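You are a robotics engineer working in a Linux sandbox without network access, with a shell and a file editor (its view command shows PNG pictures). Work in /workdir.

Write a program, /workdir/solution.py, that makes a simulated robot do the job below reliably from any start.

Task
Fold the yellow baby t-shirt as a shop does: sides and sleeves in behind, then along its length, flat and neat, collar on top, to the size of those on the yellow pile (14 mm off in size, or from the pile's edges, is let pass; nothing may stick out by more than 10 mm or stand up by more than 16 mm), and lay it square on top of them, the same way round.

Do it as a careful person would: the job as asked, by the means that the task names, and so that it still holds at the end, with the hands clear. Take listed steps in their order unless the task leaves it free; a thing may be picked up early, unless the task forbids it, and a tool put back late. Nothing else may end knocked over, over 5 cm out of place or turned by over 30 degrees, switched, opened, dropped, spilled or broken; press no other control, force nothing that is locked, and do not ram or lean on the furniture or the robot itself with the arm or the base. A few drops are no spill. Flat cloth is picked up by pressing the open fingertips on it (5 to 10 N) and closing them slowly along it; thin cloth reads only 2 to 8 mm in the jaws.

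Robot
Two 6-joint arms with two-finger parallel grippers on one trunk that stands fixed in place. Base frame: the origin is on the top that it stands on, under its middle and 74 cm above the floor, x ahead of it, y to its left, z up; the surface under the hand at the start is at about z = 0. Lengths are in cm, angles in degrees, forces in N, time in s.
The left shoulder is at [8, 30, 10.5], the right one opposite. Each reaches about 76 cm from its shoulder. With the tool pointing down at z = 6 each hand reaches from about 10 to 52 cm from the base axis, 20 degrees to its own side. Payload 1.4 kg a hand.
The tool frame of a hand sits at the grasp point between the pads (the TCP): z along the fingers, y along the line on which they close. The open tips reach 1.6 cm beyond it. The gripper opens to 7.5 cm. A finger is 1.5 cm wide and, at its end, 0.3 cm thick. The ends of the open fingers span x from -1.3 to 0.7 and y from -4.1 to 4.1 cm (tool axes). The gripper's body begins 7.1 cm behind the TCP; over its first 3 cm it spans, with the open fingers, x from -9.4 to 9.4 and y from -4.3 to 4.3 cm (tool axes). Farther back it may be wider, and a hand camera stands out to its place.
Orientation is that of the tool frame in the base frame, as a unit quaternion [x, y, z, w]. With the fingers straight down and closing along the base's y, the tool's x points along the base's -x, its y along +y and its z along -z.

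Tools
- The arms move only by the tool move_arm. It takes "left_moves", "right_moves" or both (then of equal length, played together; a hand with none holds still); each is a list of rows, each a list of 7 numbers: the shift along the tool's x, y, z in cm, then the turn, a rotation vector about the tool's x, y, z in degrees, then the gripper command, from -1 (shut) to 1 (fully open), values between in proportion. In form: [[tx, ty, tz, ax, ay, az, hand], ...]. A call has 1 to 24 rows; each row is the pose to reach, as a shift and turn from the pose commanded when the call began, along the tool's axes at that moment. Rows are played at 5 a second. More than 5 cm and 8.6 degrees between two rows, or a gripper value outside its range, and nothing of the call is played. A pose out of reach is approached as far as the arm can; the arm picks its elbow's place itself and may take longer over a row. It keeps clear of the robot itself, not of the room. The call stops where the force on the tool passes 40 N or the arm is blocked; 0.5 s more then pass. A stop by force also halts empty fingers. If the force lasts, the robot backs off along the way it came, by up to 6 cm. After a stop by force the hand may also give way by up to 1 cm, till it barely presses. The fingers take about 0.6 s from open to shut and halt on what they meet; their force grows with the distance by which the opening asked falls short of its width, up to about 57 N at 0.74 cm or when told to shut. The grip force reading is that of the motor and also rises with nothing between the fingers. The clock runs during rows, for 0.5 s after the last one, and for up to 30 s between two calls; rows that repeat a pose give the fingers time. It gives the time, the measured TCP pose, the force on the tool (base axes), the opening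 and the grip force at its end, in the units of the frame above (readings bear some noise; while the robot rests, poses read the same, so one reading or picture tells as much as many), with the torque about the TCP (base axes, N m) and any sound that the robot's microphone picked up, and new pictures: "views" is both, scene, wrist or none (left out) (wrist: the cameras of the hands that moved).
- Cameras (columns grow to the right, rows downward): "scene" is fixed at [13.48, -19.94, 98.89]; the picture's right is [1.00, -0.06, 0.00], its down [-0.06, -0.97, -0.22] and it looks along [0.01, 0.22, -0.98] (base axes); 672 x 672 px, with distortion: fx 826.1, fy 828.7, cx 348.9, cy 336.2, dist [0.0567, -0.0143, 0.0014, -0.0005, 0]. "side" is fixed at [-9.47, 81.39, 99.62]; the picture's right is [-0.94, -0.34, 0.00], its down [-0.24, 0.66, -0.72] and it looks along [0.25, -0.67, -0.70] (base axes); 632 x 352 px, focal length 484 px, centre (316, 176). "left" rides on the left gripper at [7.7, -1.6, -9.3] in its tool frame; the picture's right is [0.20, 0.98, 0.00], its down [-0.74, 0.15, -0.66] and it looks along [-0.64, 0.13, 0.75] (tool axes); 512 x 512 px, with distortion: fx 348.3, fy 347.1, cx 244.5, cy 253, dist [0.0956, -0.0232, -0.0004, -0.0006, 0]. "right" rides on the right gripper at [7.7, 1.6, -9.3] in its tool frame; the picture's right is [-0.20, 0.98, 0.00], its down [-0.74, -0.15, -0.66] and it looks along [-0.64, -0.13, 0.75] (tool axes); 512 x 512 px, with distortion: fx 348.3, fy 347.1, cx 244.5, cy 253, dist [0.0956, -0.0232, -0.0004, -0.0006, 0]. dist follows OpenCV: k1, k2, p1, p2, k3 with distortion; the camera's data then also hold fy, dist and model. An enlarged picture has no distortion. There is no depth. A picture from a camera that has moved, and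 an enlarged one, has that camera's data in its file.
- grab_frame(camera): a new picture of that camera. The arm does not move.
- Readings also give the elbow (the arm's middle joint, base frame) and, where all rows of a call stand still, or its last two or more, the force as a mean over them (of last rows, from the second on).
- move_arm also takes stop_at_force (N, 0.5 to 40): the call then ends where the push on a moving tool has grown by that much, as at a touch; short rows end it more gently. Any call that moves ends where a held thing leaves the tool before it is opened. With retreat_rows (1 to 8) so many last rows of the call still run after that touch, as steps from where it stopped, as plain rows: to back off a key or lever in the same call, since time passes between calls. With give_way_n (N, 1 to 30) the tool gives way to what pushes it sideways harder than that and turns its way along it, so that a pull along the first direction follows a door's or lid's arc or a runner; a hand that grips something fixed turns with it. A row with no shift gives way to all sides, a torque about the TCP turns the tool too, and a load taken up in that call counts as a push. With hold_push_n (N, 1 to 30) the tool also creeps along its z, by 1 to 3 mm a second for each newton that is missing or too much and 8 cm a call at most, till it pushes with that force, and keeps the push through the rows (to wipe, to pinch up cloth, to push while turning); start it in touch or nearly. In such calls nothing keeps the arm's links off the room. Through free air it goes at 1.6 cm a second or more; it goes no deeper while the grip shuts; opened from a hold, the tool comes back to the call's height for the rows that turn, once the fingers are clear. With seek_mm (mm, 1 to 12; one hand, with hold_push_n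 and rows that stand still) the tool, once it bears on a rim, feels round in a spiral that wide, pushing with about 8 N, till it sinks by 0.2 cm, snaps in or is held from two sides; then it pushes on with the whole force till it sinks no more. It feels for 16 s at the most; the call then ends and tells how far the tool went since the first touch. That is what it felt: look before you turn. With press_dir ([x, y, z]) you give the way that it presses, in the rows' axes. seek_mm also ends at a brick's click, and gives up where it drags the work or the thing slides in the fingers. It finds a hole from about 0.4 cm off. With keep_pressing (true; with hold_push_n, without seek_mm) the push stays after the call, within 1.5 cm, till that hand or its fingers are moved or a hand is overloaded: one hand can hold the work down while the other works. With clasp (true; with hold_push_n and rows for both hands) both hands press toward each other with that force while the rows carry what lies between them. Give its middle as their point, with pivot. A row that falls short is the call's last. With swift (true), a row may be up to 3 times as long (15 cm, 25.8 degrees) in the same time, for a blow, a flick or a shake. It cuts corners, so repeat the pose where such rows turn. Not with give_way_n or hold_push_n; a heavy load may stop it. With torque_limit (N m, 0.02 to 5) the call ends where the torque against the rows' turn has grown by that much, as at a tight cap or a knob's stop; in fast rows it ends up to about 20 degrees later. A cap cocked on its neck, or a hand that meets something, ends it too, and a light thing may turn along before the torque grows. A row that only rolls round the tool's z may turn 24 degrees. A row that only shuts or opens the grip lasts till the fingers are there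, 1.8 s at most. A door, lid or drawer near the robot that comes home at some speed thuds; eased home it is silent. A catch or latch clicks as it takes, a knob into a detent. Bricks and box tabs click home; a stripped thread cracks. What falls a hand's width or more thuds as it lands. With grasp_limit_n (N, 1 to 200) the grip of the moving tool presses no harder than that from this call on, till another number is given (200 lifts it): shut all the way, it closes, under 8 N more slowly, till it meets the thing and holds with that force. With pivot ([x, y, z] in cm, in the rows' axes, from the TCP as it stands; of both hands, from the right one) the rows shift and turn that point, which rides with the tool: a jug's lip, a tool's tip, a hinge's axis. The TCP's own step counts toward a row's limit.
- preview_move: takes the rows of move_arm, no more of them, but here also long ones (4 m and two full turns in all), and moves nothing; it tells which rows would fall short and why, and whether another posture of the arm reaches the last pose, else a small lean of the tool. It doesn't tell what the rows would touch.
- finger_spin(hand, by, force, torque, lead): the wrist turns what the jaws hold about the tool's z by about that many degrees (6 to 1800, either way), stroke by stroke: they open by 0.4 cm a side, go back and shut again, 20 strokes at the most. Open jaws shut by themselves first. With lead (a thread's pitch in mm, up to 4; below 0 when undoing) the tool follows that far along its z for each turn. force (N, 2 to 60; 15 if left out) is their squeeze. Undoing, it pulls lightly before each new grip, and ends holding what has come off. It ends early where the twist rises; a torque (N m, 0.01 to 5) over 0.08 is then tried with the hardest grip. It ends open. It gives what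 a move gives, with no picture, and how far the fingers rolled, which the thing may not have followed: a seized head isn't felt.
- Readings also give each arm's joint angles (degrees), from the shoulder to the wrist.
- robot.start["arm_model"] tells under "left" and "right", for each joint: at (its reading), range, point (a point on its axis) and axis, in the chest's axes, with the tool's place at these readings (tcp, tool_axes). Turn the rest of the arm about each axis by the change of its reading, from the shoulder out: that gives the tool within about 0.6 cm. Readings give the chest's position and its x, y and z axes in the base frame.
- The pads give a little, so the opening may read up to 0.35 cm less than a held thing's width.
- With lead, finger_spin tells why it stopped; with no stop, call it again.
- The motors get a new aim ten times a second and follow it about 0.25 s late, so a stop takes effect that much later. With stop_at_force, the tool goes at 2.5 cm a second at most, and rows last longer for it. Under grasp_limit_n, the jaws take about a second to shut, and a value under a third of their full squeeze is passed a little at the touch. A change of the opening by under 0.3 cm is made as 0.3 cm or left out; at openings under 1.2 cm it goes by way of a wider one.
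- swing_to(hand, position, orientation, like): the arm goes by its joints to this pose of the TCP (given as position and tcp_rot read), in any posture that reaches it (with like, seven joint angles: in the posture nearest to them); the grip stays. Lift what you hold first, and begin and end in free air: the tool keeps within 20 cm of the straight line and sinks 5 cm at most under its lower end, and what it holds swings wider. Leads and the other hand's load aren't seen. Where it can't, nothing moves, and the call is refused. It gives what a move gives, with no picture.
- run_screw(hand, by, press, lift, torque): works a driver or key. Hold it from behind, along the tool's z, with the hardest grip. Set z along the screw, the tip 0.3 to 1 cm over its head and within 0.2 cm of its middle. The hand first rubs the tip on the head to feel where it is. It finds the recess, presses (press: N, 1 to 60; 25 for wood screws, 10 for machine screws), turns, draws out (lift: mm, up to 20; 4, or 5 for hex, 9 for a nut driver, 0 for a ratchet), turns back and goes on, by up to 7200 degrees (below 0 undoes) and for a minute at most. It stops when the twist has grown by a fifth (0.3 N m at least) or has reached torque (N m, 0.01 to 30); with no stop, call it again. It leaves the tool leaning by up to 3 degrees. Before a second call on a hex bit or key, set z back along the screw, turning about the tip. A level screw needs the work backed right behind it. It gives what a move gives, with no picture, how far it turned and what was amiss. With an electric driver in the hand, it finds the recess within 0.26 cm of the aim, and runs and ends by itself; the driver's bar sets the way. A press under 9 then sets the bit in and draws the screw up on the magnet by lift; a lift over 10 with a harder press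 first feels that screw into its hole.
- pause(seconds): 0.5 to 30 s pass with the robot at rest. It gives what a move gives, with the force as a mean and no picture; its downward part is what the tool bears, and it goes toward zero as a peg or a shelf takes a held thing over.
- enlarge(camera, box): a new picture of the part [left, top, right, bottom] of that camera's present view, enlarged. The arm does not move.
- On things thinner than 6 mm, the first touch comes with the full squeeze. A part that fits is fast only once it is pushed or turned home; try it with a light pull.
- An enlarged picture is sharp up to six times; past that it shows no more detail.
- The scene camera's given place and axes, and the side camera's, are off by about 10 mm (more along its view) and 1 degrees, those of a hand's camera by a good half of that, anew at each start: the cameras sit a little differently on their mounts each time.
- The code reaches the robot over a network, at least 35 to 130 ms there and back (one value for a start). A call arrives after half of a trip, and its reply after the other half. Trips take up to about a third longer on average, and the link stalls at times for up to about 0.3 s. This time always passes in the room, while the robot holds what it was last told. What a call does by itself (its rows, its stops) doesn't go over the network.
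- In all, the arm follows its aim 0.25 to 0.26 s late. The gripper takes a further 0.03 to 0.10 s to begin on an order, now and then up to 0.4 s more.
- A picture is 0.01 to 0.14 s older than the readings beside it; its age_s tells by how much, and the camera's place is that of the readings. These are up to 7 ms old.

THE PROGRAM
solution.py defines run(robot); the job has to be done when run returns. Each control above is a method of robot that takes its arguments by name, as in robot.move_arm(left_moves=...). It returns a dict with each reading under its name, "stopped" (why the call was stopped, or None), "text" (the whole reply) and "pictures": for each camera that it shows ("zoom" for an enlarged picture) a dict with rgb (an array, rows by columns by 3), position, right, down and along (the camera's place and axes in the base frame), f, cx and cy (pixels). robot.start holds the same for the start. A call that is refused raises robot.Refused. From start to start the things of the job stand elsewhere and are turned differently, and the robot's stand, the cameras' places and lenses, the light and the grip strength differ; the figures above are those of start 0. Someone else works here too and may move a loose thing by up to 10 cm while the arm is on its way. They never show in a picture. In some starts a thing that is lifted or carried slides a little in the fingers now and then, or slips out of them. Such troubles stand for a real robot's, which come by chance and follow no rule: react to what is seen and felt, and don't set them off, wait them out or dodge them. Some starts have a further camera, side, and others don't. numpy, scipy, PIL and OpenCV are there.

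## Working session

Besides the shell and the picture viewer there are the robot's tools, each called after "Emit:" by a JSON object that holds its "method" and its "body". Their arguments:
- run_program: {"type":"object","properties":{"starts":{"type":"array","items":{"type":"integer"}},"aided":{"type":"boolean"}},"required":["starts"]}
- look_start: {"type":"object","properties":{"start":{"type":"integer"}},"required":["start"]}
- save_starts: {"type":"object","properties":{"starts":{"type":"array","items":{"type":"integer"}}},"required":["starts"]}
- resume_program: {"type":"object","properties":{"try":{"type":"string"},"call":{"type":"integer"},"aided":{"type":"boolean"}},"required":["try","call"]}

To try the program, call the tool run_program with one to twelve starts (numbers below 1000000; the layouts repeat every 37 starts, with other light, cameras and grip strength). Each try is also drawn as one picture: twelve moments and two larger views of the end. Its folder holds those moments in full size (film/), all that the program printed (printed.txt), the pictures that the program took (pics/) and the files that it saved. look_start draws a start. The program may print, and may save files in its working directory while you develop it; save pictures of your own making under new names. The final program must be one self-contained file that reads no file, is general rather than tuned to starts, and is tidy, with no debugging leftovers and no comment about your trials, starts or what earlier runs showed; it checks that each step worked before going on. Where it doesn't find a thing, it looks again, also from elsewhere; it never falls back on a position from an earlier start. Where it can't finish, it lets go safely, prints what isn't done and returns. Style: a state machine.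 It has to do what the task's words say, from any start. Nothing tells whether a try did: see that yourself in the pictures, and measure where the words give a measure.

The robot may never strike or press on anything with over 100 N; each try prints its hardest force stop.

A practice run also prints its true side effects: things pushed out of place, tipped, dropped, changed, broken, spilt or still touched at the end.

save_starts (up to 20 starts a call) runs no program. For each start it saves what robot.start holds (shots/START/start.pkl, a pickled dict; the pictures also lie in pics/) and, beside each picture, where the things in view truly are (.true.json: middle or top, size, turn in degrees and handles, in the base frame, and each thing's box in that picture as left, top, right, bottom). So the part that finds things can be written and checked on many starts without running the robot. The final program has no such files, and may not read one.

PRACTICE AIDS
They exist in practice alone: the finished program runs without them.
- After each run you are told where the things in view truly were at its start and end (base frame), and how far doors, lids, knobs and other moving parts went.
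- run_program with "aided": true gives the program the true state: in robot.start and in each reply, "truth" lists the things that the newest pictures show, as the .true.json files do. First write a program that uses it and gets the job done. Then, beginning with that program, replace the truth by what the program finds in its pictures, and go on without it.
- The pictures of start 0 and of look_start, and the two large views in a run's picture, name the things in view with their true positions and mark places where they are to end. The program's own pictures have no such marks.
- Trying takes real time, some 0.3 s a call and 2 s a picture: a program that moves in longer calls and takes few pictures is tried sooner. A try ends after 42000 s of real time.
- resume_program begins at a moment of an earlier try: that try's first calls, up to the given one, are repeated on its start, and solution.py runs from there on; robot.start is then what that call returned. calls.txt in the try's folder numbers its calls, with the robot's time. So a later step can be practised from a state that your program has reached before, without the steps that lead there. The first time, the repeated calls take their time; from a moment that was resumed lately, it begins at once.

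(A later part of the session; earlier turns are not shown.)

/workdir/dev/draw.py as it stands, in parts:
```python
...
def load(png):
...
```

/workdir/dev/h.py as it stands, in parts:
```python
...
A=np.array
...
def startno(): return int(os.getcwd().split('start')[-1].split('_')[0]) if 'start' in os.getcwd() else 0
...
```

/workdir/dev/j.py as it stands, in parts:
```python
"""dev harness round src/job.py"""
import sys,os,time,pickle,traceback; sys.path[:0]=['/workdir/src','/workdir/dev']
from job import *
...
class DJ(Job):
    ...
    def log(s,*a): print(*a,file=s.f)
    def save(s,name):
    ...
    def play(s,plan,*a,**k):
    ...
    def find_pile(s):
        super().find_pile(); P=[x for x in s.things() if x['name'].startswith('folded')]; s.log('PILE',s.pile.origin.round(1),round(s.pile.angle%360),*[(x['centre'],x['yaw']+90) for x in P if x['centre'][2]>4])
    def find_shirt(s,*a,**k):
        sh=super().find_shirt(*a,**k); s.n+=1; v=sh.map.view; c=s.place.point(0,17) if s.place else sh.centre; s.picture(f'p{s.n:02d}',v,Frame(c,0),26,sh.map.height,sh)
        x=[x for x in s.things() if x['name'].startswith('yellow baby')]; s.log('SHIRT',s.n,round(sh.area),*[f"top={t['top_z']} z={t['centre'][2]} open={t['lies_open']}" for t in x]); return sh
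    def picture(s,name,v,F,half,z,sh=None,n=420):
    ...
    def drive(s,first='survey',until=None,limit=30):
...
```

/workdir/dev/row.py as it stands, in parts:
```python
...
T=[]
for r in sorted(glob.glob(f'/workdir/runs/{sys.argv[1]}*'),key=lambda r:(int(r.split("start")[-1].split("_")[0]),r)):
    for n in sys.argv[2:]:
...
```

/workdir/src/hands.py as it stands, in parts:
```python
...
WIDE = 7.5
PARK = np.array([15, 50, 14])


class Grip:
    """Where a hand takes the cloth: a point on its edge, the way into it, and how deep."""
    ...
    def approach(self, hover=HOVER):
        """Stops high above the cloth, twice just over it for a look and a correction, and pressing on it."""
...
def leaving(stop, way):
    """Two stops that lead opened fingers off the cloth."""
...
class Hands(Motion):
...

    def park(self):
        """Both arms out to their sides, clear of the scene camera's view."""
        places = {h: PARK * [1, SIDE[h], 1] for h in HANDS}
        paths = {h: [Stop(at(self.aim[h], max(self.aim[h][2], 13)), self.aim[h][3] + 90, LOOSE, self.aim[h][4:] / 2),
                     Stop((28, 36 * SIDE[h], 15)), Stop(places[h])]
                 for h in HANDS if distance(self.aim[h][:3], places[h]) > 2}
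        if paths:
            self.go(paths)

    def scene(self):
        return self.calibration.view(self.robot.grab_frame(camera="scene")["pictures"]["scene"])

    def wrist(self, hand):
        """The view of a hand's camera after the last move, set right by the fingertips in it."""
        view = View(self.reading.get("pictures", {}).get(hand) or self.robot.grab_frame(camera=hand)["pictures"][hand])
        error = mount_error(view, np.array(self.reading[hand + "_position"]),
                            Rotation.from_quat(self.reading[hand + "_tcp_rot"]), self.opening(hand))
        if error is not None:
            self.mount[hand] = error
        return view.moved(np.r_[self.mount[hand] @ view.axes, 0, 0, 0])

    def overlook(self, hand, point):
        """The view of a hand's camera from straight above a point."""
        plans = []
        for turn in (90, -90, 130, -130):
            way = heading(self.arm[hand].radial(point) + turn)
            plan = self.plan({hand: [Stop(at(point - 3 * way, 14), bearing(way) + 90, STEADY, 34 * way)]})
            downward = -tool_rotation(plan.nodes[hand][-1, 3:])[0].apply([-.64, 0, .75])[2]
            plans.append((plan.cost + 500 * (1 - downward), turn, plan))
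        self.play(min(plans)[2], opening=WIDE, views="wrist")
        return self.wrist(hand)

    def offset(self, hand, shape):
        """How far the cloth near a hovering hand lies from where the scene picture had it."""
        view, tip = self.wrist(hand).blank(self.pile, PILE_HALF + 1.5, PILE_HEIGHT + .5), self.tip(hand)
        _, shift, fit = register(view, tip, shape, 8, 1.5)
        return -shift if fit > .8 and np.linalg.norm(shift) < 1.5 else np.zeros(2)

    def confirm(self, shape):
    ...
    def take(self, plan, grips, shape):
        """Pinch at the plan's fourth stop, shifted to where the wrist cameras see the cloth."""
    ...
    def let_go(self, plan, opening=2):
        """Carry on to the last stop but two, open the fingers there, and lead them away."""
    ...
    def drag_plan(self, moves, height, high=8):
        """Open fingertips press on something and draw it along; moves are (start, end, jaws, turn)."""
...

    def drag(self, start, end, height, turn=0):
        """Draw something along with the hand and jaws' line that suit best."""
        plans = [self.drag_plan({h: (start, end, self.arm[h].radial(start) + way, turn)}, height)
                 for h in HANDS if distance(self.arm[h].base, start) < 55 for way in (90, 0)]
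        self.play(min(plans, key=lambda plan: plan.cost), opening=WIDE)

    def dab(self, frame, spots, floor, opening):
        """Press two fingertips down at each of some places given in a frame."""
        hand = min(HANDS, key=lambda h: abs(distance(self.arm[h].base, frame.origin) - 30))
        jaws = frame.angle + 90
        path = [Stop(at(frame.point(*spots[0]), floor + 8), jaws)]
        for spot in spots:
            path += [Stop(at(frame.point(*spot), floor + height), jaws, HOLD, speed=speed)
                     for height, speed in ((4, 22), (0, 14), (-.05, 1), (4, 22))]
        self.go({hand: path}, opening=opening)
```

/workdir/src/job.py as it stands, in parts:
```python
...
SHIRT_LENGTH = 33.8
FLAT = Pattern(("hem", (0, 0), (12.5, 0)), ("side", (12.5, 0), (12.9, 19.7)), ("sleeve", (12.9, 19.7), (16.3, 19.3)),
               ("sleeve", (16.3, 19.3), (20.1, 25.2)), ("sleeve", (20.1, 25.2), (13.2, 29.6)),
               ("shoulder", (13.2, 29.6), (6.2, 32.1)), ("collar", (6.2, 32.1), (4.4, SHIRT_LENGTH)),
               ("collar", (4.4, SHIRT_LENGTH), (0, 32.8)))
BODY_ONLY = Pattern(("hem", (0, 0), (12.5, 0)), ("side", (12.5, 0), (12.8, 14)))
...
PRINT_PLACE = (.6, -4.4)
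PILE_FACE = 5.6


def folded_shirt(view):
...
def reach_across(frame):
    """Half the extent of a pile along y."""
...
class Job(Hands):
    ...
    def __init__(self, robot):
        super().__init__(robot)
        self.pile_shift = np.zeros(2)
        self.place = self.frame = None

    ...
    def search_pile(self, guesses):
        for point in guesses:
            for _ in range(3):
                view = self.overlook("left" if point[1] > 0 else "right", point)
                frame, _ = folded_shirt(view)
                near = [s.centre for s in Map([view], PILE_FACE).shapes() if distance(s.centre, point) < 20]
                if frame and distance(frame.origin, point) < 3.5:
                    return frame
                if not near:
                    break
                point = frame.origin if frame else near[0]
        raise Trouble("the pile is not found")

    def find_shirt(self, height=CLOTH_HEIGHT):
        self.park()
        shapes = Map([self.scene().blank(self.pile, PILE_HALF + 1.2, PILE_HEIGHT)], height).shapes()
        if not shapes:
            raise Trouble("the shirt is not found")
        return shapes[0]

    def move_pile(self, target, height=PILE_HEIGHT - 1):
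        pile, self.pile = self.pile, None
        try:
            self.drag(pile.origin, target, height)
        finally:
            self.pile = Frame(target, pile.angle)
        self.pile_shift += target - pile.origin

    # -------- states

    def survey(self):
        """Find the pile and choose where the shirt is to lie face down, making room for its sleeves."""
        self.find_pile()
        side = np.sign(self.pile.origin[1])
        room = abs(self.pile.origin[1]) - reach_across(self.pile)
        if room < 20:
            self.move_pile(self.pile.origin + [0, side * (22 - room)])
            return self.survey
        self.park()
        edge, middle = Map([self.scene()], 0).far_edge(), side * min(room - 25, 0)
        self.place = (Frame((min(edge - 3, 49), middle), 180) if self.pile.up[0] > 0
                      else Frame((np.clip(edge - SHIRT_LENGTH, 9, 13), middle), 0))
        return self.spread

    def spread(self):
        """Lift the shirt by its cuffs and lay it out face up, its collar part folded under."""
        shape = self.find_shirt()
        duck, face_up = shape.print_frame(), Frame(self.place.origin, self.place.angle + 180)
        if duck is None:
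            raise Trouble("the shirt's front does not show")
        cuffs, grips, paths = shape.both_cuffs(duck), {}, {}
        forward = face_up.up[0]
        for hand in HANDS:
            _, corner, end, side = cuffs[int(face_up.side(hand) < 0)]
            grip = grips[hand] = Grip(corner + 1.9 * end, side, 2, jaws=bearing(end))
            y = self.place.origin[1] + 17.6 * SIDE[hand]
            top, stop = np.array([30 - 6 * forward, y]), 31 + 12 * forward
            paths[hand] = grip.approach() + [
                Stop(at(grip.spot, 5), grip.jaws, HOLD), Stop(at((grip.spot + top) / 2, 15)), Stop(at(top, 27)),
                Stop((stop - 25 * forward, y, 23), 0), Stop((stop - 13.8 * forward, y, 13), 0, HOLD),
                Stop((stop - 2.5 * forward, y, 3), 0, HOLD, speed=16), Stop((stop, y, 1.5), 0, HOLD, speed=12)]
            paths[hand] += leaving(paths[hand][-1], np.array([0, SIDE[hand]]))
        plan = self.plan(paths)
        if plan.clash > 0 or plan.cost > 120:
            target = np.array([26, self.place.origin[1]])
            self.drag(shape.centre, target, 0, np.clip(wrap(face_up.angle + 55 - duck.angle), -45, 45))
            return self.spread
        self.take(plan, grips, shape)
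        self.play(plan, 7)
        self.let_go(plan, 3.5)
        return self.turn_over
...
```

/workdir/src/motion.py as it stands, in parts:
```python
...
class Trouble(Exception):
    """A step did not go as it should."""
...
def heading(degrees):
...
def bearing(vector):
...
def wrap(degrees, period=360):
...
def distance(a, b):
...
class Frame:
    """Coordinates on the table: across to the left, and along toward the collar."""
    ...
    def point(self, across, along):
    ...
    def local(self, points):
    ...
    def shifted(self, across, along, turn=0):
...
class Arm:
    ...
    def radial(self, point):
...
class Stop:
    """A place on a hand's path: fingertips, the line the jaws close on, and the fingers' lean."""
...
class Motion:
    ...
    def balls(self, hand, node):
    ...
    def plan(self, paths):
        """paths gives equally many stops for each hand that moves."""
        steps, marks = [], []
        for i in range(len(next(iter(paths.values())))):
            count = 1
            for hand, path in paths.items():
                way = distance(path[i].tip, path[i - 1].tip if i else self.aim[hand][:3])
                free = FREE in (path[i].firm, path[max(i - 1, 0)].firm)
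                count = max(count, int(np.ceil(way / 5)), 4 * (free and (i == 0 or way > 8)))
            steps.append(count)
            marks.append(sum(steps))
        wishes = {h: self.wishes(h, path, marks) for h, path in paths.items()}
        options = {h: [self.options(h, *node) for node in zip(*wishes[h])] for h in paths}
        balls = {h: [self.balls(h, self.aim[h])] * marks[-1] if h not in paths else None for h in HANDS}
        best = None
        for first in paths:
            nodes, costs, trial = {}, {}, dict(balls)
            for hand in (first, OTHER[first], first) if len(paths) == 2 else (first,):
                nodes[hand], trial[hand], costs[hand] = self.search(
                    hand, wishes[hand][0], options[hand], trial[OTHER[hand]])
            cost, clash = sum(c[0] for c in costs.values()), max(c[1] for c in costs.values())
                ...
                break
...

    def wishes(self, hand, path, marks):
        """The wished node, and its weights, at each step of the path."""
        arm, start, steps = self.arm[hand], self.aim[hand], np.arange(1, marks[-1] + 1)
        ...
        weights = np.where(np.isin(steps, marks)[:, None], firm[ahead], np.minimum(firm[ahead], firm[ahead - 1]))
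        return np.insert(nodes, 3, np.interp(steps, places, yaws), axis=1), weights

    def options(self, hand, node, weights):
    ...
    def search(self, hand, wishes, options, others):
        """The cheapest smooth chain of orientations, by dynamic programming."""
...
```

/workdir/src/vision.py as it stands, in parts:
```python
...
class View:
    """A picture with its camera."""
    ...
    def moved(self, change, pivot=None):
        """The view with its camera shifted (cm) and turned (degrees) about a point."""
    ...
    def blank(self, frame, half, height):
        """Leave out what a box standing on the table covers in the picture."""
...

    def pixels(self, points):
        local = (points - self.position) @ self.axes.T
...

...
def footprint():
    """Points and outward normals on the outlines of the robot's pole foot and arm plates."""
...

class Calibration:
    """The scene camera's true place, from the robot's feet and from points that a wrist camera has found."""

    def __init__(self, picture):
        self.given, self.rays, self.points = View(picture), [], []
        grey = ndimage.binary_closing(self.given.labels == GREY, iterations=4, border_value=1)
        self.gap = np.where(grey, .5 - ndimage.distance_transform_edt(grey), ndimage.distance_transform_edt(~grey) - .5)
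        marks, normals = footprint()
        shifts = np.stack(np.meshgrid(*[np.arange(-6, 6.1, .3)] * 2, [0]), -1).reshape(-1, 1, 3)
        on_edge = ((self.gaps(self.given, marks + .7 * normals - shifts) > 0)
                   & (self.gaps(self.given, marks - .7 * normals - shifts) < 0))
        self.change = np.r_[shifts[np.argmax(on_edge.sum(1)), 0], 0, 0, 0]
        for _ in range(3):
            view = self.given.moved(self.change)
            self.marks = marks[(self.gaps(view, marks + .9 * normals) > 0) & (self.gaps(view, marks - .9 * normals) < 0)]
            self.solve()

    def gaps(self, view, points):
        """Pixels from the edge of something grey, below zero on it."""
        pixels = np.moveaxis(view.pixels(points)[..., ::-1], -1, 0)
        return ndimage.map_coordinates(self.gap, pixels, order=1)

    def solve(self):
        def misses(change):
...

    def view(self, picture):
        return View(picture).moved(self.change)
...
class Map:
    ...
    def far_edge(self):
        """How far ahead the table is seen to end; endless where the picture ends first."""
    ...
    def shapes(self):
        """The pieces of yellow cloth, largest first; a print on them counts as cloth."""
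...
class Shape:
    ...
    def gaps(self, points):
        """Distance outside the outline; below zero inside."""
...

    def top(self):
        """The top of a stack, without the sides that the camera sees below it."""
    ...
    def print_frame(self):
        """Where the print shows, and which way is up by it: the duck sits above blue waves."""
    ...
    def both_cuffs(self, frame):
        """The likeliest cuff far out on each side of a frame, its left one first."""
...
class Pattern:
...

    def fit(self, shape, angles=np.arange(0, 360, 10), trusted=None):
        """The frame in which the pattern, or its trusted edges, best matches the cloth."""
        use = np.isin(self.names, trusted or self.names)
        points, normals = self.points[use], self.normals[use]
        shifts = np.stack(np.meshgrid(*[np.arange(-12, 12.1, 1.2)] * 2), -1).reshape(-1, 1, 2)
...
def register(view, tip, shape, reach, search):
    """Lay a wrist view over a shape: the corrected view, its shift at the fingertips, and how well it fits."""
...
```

View /workdir/tmp/a.jpg

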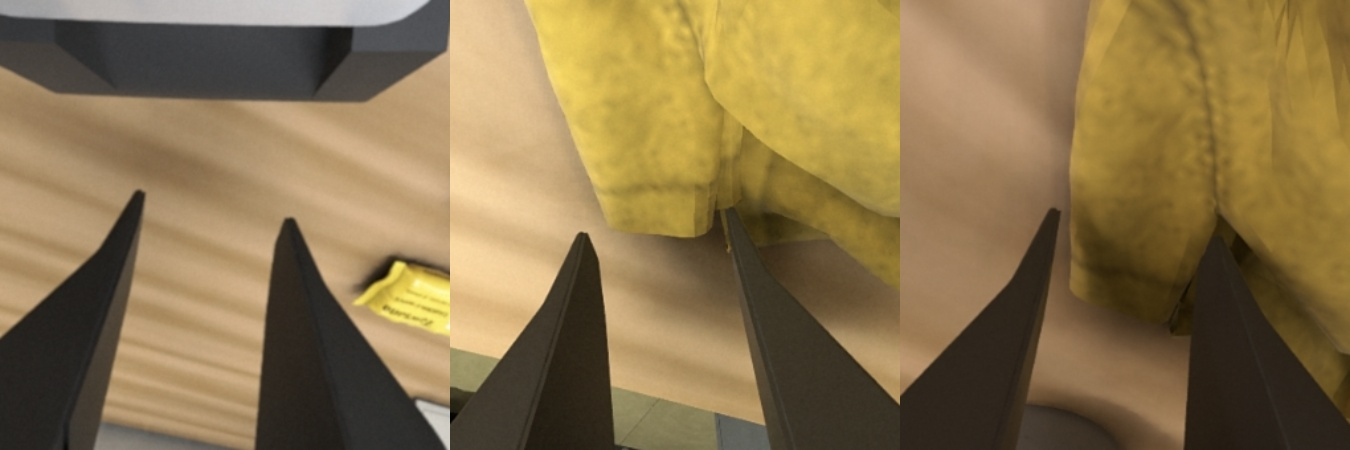

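```bash
cd /workdir && python3 - <<'E'
def sub(f,old,new):
    s=open(f).read(); assert old in s,(f,old[:50]); open(f,'w').write(s.replace(old,new))
def between(f,a,b,new):
    s=open(f).read(); i=s.index(a); j=s.index(b,i) if b else len(s); open(f,'w').write(s[:i]+new+s[j:])
M,V,H,J=('src/'+n+'.py' for n in('motion','vision','hands','job'))
sub(M,"""        return np.insert(nodes, 3, np.interp(steps, places, yaws), axis=1), weights
""","""        reach = np.interp(steps, [0] + marks, np.linalg.norm(stops[:, :2] - arm.base, axis=1))
        turn = np.interp(steps, [0] + marks, arm.radial(stops))
        free = weights[:, 0] == 0
        nodes[free, :2] = (arm.base + reach[:, None] * heading(turn))[free]
        return np.insert(nodes, 3, np.interp(steps, places, yaws), axis=1), weights
""")
sub(M,'"""The wished node, and its weights, at each step of the path."""','"""The wished node, and its weights, at each step of the path; free moves bow round the arm\'s foot."""')
sub(V,"""    def pixels(self, points):""","""    def blank_balls(self, centres, radii):
        for centre, radius in zip(centres, radii):
            depth = (centre - self.position) @ self.axes[2]
            if depth > radius:
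                cv2.circle(self.labels, np.clip(self.pixels(centre), -5000, 5000).astype(int).tolist(),
                           int(self.lens[0, 0] * radius / depth), GREY, -1)

    def sees(self, points):
        pixels = self.pixels(points)
        return np.all((pixels > 0) & (pixels < self.rgb.shape[1::-1]))

    def pixels(self, points):""")
between(V,"class Calibration:","    def gaps(self, view",'''class Calibration:
    """The scene camera's true place, told by where the robot's own feet show in its picture."""

    def __init__(self, picture):
        given = View(picture)
        grey = ndimage.binary_closing(given.labels == GREY, iterations=4, border_value=1)
        self.gap = np.where(grey, .5 - ndimage.distance_transform_edt(grey), ndimage.distance_transform_edt(~grey) - .5)
        marks, normals = footprint()
        shifts = np.stack(np.meshgrid(*[np.arange(-6, 6.1, .3)] * 2, [0]), -1).reshape(-1, 1, 3)

        def on_edge(view, points):
            return (self.gaps(view, points + .8 * normals) > 0) & (self.gaps(view, points - .8 * normals) < 0)

        self.change = np.r_[shifts[np.argmax(on_edge(given, marks - shifts).sum(1)), 0], 0, 0, 0]
        for _ in range(3):
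            shown = marks[on_edge(given.moved(self.change), marks)]
            self.change = optimize.least_squares(lambda change: np.r_[
                np.arcsinh(self.gaps(given.moved(change), shown)) / 2, change / [1.2, 1.2, 3, 1.2, 1.2, 1.2]],
                self.change).x

''')
between(V,"    def solve(self):","    def view(self, picture)","")
sub(V,"def fit(self, shape, angles=np.arange(0, 360, 10), trusted=None):","def fit(self, shape, angles=np.arange(0, 360, 10), trusted=None, side=0):")
sub(V,"        use = np.isin(self.names, trusted or self.names)\n","        use = np.isin(self.names, trusted or self.names) & (side * self.points[:, 0] >= -5)\n")
sub(V,"    def top(self):",'''    def reach(self, frame, sign, low, high):
        """How far out the cloth goes to one side of a frame, between two places along it."""
        across, along = frame.local(self.outline).T
        return (sign * across[(along > low) & (along < high)]).max(initial=0)

    def top(self):''')
between(H,"    def park(self):","    def wrist(self",'''    def park(self):
        """Both arms out to their sides, clear of the scene camera's view."""
        places = {h: PARK * [1, SIDE[h], 1] for h in HANDS}
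        paths = {h: [Stop(at(self.aim[h], max(self.aim[h][2], 13)), self.aim[h][3] + 90, LOOSE, self.aim[h][4:] / 2),
                     Stop(places[h])] for h in HANDS if distance(self.aim[h][:3], places[h]) > 2}
        if paths:
            self.go(paths)

    def scene(self):
        view = self.calibration.view(self.robot.grab_frame(camera="scene")["pictures"]["scene"])
        for hand in HANDS:
            view.blank_balls(self.balls(hand, self.aim[hand])[6:], RADII[6:] + .5)
        return view

''')
sub(H,"""    def overlook(self, hand, point):
        \"\"\"The view of a hand's camera from straight above a point.\"\"\"
        plans = []
""","""    def overlook(self, point):
        \"\"\"The view of the nearer hand's camera from straight above a point.\"\"\"
        hand, plans = "left" if point[1] > 0 else "right", []
""")
sub(H,"Stop(at(point - 3 * way, 14)","Stop(at(point - 3 * way, 18)")
sub(H,"34 * way)]})","34 * way - 10 * heading(self.arm[hand].radial(point)))]})")
sub(H,"""        _, shift, fit = register(view, tip, shape, 8, 1.5)
        return -shift if fit > .8 and np.linalg.norm(shift) < 1.5 else np.zeros(2)
""","""        doubt = 1 if shape.map.view.sees(tip + DIAMOND * 4) else 3
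        _, shift, fit = register(view, tip, shape, 8, doubt)
        return -shift if fit > .8 and np.linalg.norm(shift) < doubt else np.zeros(2)
""")
sub(H,"PARK = np.array([15, 50, 14])\n","PARK = np.array([15, 50, 14])\nDIAMOND = np.array([[1, 0, 0], [0, 1, 0], [-1, 0, 0], [0, -1, 0]])\n")
between(H,"    def drag(self, start","    def dab(",'''    def drag(self, start, end, height, turn=0):
        """Draw something along and turn it, with the hand and jaws' line that suit best."""
        plans = [self.drag_plan({h: (start, end, self.arm[h].radial(start) + way - turn / 2, turn)}, height)
                 for h in HANDS if distance(self.arm[h].base, start) < 55 for way in (90, 45, 0, -45)]
        if not plans:
            raise Trouble("something lies out of reach")
        self.play(min(plans, key=lambda plan: plan.cost), opening=WIDE)

''')
sub(M,"                count = max(count, int(np.ceil(way / 5)), 4 * (free and (i == 0 or way > 8)))\n","""                turn = 0 if free else abs(wrap(path[i].jaws - path[max(i - 1, 0)].jaws))
                count = max(count, int(np.ceil(max(way / 5, turn / 40))), 4 * (free and (i == 0 or way > 8)))
""")
sub(J,'self.overlook("left" if point[1] > 0 else "right", point)','self.overlook(point)')
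between(J,"    def find_shirt(","    def move_pile(",'''    def find_shirt(self, height=CLOTH_HEIGHT):
        """Look from above, and with the hands' cameras wherever the shirt goes out of that picture."""
        self.park()
        table = Map([self.scene().blank(self.pile, PILE_HALF + 1.2, PILE_HEIGHT)], height)
        looked = [self.pile.origin]
        while len(looked) < 6:
            shape = next(iter(table.shapes()), None)
            places = SEARCH_PLACES if shape is None else (shape.outline + 3 * shape.outward)[~shape.seen]
            places = np.array([p for p in places if p[0] > 12 and min(distance(p, q) for q in looked) > 11])
            if len(places) < (1 if shape is None else 8):
                break
            near = np.linalg.norm(places[:, None] - places, axis=-1) < 10
            looked.append(places[near[np.argmax(near.sum(1))]].mean(0))
            view = self.overlook(looked[-1]).blank(self.pile, PILE_HALF + 2, PILE_HEIGHT)
            table.add(view if shape is None else register(view, at(looked[-1], 0), shape, 22, 3)[0])
        if not table.shapes():
            raise Trouble("the shirt is not found")
        return table.shapes()[0]

''')
sub(J,"PILE_FACE = 5.6\n","PILE_FACE = 5.6\nSEARCH_PLACES = [(x, y) for x in (22, 40) for y in (0, 22, -22)]\n")
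between(J,"    def survey(self):",None,'''    def survey(self):
        """Find the pile and choose where the shirt is to lie face down, making room for its sleeves."""
        self.find_pile()
        side = np.sign(self.pile.origin[1])
        room = abs(self.pile.origin[1]) - reach_across(self.pile)
        if room < 20.5:
            self.move_pile(self.pile.origin + [0, side * (22 - room)])
            return self.survey
        self.park()
        self.edge = min(Map([self.scene()], 0).far_edge(), 50)
        self.place = Frame((np.clip(self.edge - SHIRT_LENGTH - 2, 8, 10), side * min(room - 24, 0)), 0)
        return self.spread

    def spread(self):
        """Lift the shirt by its cuffs and lay it out face up, hem away from the robot, its collar part under it."""
        shape = self.find_shirt()
        duck, middle = shape.print_frame(), np.array([27, self.place.origin[1]])
        if duck is None:
            raise Trouble("the shirt's front does not show")
        cuffs, grips, paths = dict(zip(HANDS, shape.both_cuffs(duck)[::-1])), {}, {}
        askew = wrap(90 - bearing(cuffs["left"][1] - cuffs["right"][1]))
        for hand, (_, corner, end, side) in cuffs.items():
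            grip = grips[hand] = Grip(corner + 1.9 * end, side, 2, jaws=bearing(end))
            y, stop = middle[1] + 17.6 * SIDE[hand], self.edge - 23
            top = np.array([stop + 14, y])
            paths[hand] = grip.approach() + [
                Stop(at(grip.spot, 5), grip.jaws, HOLD), Stop(at((grip.spot + top) / 2, 15)), Stop(at(top, 27)),
                Stop((stop + 25, y, 23), 0), Stop((stop + 13.8, y, 13), 0, HOLD),
                Stop((stop + 2.5, y, 3), 0, HOLD, speed=16), Stop((stop, y, 1.5), 0, HOLD, speed=12)]
            paths[hand] += leaving(paths[hand][-1], np.array([0, SIDE[hand]]))
        plan = self.plan(paths) if abs(askew) < 50 else None
        if plan is None or plan.clash > -.3 or plan.cost > 100:
            self.drag(shape.centre, middle, 0, np.clip(askew, -110, 110))
            return self.spread
        self.take(plan, grips, shape)
        self.let_go(plan, 3.5)
        return self.turn_over

    def hem_grips(self, shape, body):
        """Grips on the straight part of the hem, as far apart as it goes."""
        across = np.arange(-13, 13.1, .2)
        hem = np.array([shape.edge(body.point(a, 6), -body.up) for a in across])
        ends = hem[np.abs(body.local(hem)[:, 1]) < .7][[0, -1]]
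        grips = {}
        for hand in HANDS:
            sign = body.side(hand)
            grips[hand] = Grip(shape.edge(ends[int(sign > 0)] - sign * 1.2 * body.left + 3 * body.up, -body.up), body.up)
        return grips

    def turn_over(self):
        """Lift the shirt by its hem and lay it face down, drawing it toward the robot."""
        shape = self.find_shirt()
        body = BODY_ONLY.fit(shape, np.arange(150, 211, 10))
        grips, paths = self.hem_grips(shape, body), {}
        half = distance(grips["left"].point, grips["right"].point) / 2 + .7
        crease = body.local(shape.edge(body.point(0, 5), body.up))[1]
        for hand, grip in grips.items():
            across, jaws = SIDE[hand] * half, grip.jaws + wrap(180 - body.angle)
            paths[hand] = grip.approach() + [Stop(at(grip.held + body.up, 7), grip.jaws, HOLD, speed=16)]
            if self.full:
                paths[hand] += [Stop(at(self.place.point(across, along), height), jaws, firm, speed=speed)
                                for along, height, firm, speed in ((28, 22, HOLD, 22), (35, 36, LOOSE, 22),
                                                                   (42, 36, LOOSE, 12), (42, 35.9, LOOSE, .2),
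                                                                   (33, 26, LOOSE, 16), (22, 15, HOLD, 16),
                                                                   (11, 7, HOLD, 16), (4, 3, HOLD, 16))]
            else:
                fold = body.point(body.local(grips["left"].point + grips["right"].point - body.origin)[0] / 2 - across, crease)
                paths[hand] += [Stop(at(fold - body.up * (crease - 1) * np.cos(a), (crease - 1) * np.sin(a)), grip.jaws, HOLD, speed=16) for a in np.radians([55, 85])]
                paths[hand] += [Stop(at(self.place.point(across, 3), 13), jaws, HOLD, speed=16), Stop(at(self.place.point(across, 2), 5), jaws, HOLD, speed=12)]
            paths[hand] += [Stop(at(self.place.point(across - .3 * SIDE[hand], 1), 1.2), jaws, HOLD, 10 * self.place.up, speed=10)]
            paths[hand] += leaving(paths[hand][-1], -self.place.up)
        plan = self.plan(paths)
        self.take(plan, grips, shape)
        self.let_go(plan)
        return self.straighten

    def straighten(self):
        """Draw the shoulders away from the hem until the shirt lies flat."""
        shape = self.find_shirt()
        upper = FLAT.fit(shape, self.place.angle + np.arange(-30, 31, 10), ("sleeve", "shoulder", "collar"))
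        slack = upper.local(shape.outline)[:, 1].min()
        if slack > 1 and not self.full:
            goal = self.place.shifted(0, 1.5)
            moves = {}
            for hand in HANDS:
                sign = upper.side(hand)
                moves[hand] = (upper.point(12.5 * sign, 27), goal.point(12.7 * sign, 27), upper.angle + 115 * sign,
                               wrap(goal.angle - upper.angle))
            self.play(self.drag_plan(moves, -.4), opening=6)
            self.find_shirt()
        return None
''')
sub(J,"self.place = self.frame = None","self.place = self.edge = None")
E
cat > solution.py <<'E'
import sys; sys.path.insert(0,'/workdir/dev')
from j import *
def run(robot):
    b=DJ(robot); b.full=startno() in (0,26,33,28,31,36)
    try: b.drive(limit=11); b.save(f'end_{b.robot.calls}')
    except Exception: b.log(traceback.format_exc()); print('CRASH')
E
cat > dev/fake.py <<'E'
"""dry run on a saved start: the robot does what it is told, the scene picture never changes"""
from j import *
class Fake:
    Refused=ValueError
    def __init__(s,k): s.start=pickle.load(open(f'/workdir/shots/{k}/start.pkl','rb')); s.r=dict(s.start,stopped=None,text='')
    def grab_frame(s,camera): return dict(pictures=s.start['pictures'])
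    def move_arm(s,**k):
        s.r=dict(s.r)
        for h in HANDS:
            if h+'_moves' in k:
                m=A(k[h+'_moves']); d=np.diff(np.vstack([np.zeros(7),m]),axis=0); assert np.linalg.norm(d[:,:3],axis=1).max()<5,'long row'
                R=Rotation.from_quat(s.r[h+'_tcp_rot']); s.r[h+'_position']=s.r[h+'_position']+R.apply(m[-1,:3]); s.r[h+'_tcp_rot']=(R*Rotation.from_rotvec(m[-1,3:6],degrees=True)).as_quat(); s.r[h+'_opening']=max(.3,(m[-1,6]+1)*3.75)
        return s.r
E
mkdir -p tmp/dry && cd tmp/dry && cat > ../t7.py <<'E'
import sys; sys.path.insert(0,'/workdir/dev')
from fake import *
for k in (33,28,7):
    b=DJ(Fake(k)); b.pile=Frame((28,33*(1 if k in(28,7) else -1)),0); b.edge=45; b.place=Frame((9,0),0); t=time.time()
    b.drive('spread',limit=1); print(k,time.time()-t,[l.strip()[:60] for l in open('log.txt') if '#' not in l])
class Rect:
    def edge(s,p,d): return A([41. if d[0]>0 else 20.5,p[1]]) if abs(p[1])<12.5 else p
b.find_shirt=lambda:Rect(); b.take=lambda *a:None; job.BODY_ONLY.fit=lambda *a:Frame((41,0),180)
for b.full in (0,1):
  for x in (8,10):
    b.place=Frame((x,2),0); b.park(); b.turn_over(); print([l.strip()[:60] for l in open('log.txt') if 'plan' in l][-1])
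E
python3 ../t7.py
```

```text
33 2.1426870822906494 ['STATE spread call 0', 'plan cost=1 clash=-3.7', 'SHIRT 1 325', 'plan cost=0 clash=-5.0']
28 2.3312909603118896 ['STATE spread call 0', 'plan cost=1 clash=-3.7', 'SHIRT 1 314', 'plan cost=1 clash=-3.9']
7 2.3010013103485107 ['STATE spread call 0', 'plan cost=1 clash=-3.7', 'SHIRT 1 246', 'plan cost=2 clash=-3.1']
plan cost=22 clash=-1.0
plan cost=19 clash=-1.3
plan cost=23 clash=-1.0
plan cost=21 clash=-1.3
```

```bash
cd /workdir && echo "    b.rest()" >> solution.py && cat > dev/sum.py <<'E'
import sys,glob,re
for r in sorted(glob.glob(f'/workdir/runs/{sys.argv[1]}*'),key=lambda r:(int(r.split("start")[-1].split("_")[0]),r)):
    o=[]
    for l in open(r+'/log.txt'):
        w=l.split()
        if l.startswith('STATE'): o.append(f'>{w[1][:7]}@{w[3]}')
        elif l.startswith('DETOUR'): m=re.search(r'(left|right) hand.*\(row \d+: ([^;]*)',l); o.append('D:'+(m.group(1)[0]+m.group(2)[-12:] if m else ''))
        elif l.startswith('PINCH') and w[2]!='1': o.append('P'+w[2])
        elif l.startswith('OFFSET') and '-o' in sys.argv: o.append(re.sub(r'\s+',',',l[12:].strip()))
        elif l.startswith('TROUBLE'): o.append('!'+l[8:50].strip())
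        elif l.startswith('NOTE'): o.append(l[5:].strip())
        elif re.match(r'\w*Error',l): o.append(l[:100].strip())
    print(r.split('start')[-1],*[x for i,x in enumerate(o) if i==0 or x!=o[i-1]])
E
cat > dev/last.py <<'E'
import sys,glob,os,cv2,numpy as np
# last.py RUN N : the last N looks of each start
T=[]; n=int(sys.argv[2]); s=int(os.environ.get('S',230))
for r in sorted(glob.glob(f'/workdir/runs/{sys.argv[1]}*'),key=lambda r:(int(r.split("start")[-1].split("_")[0]),r)):
    F=sorted(glob.glob(r+'/'+os.environ.get('G','p*')+'.jpg'))[-n:]
    for f in F: im=cv2.resize(cv2.imread(f),(s,s),interpolation=cv2.INTER_AREA); cv2.putText(im,r.split("start")[-1]+os.path.basename(f)[:-4],(3,16),0,.55,(0,0,255),2); T.append(im)
    T+=[np.zeros((s,s,3),np.uint8)]*(n-len(F))
c=min(len(T),int(os.environ.get('C',6))); T+=[0*T[0]]*(-len(T)%c)
cv2.imwrite('/workdir/tmp/a.jpg',np.vstack([np.hstack(T[i:i+c]) for i in range(0,len(T),c)]),[1,92])
E
```

```text
(no output)
```

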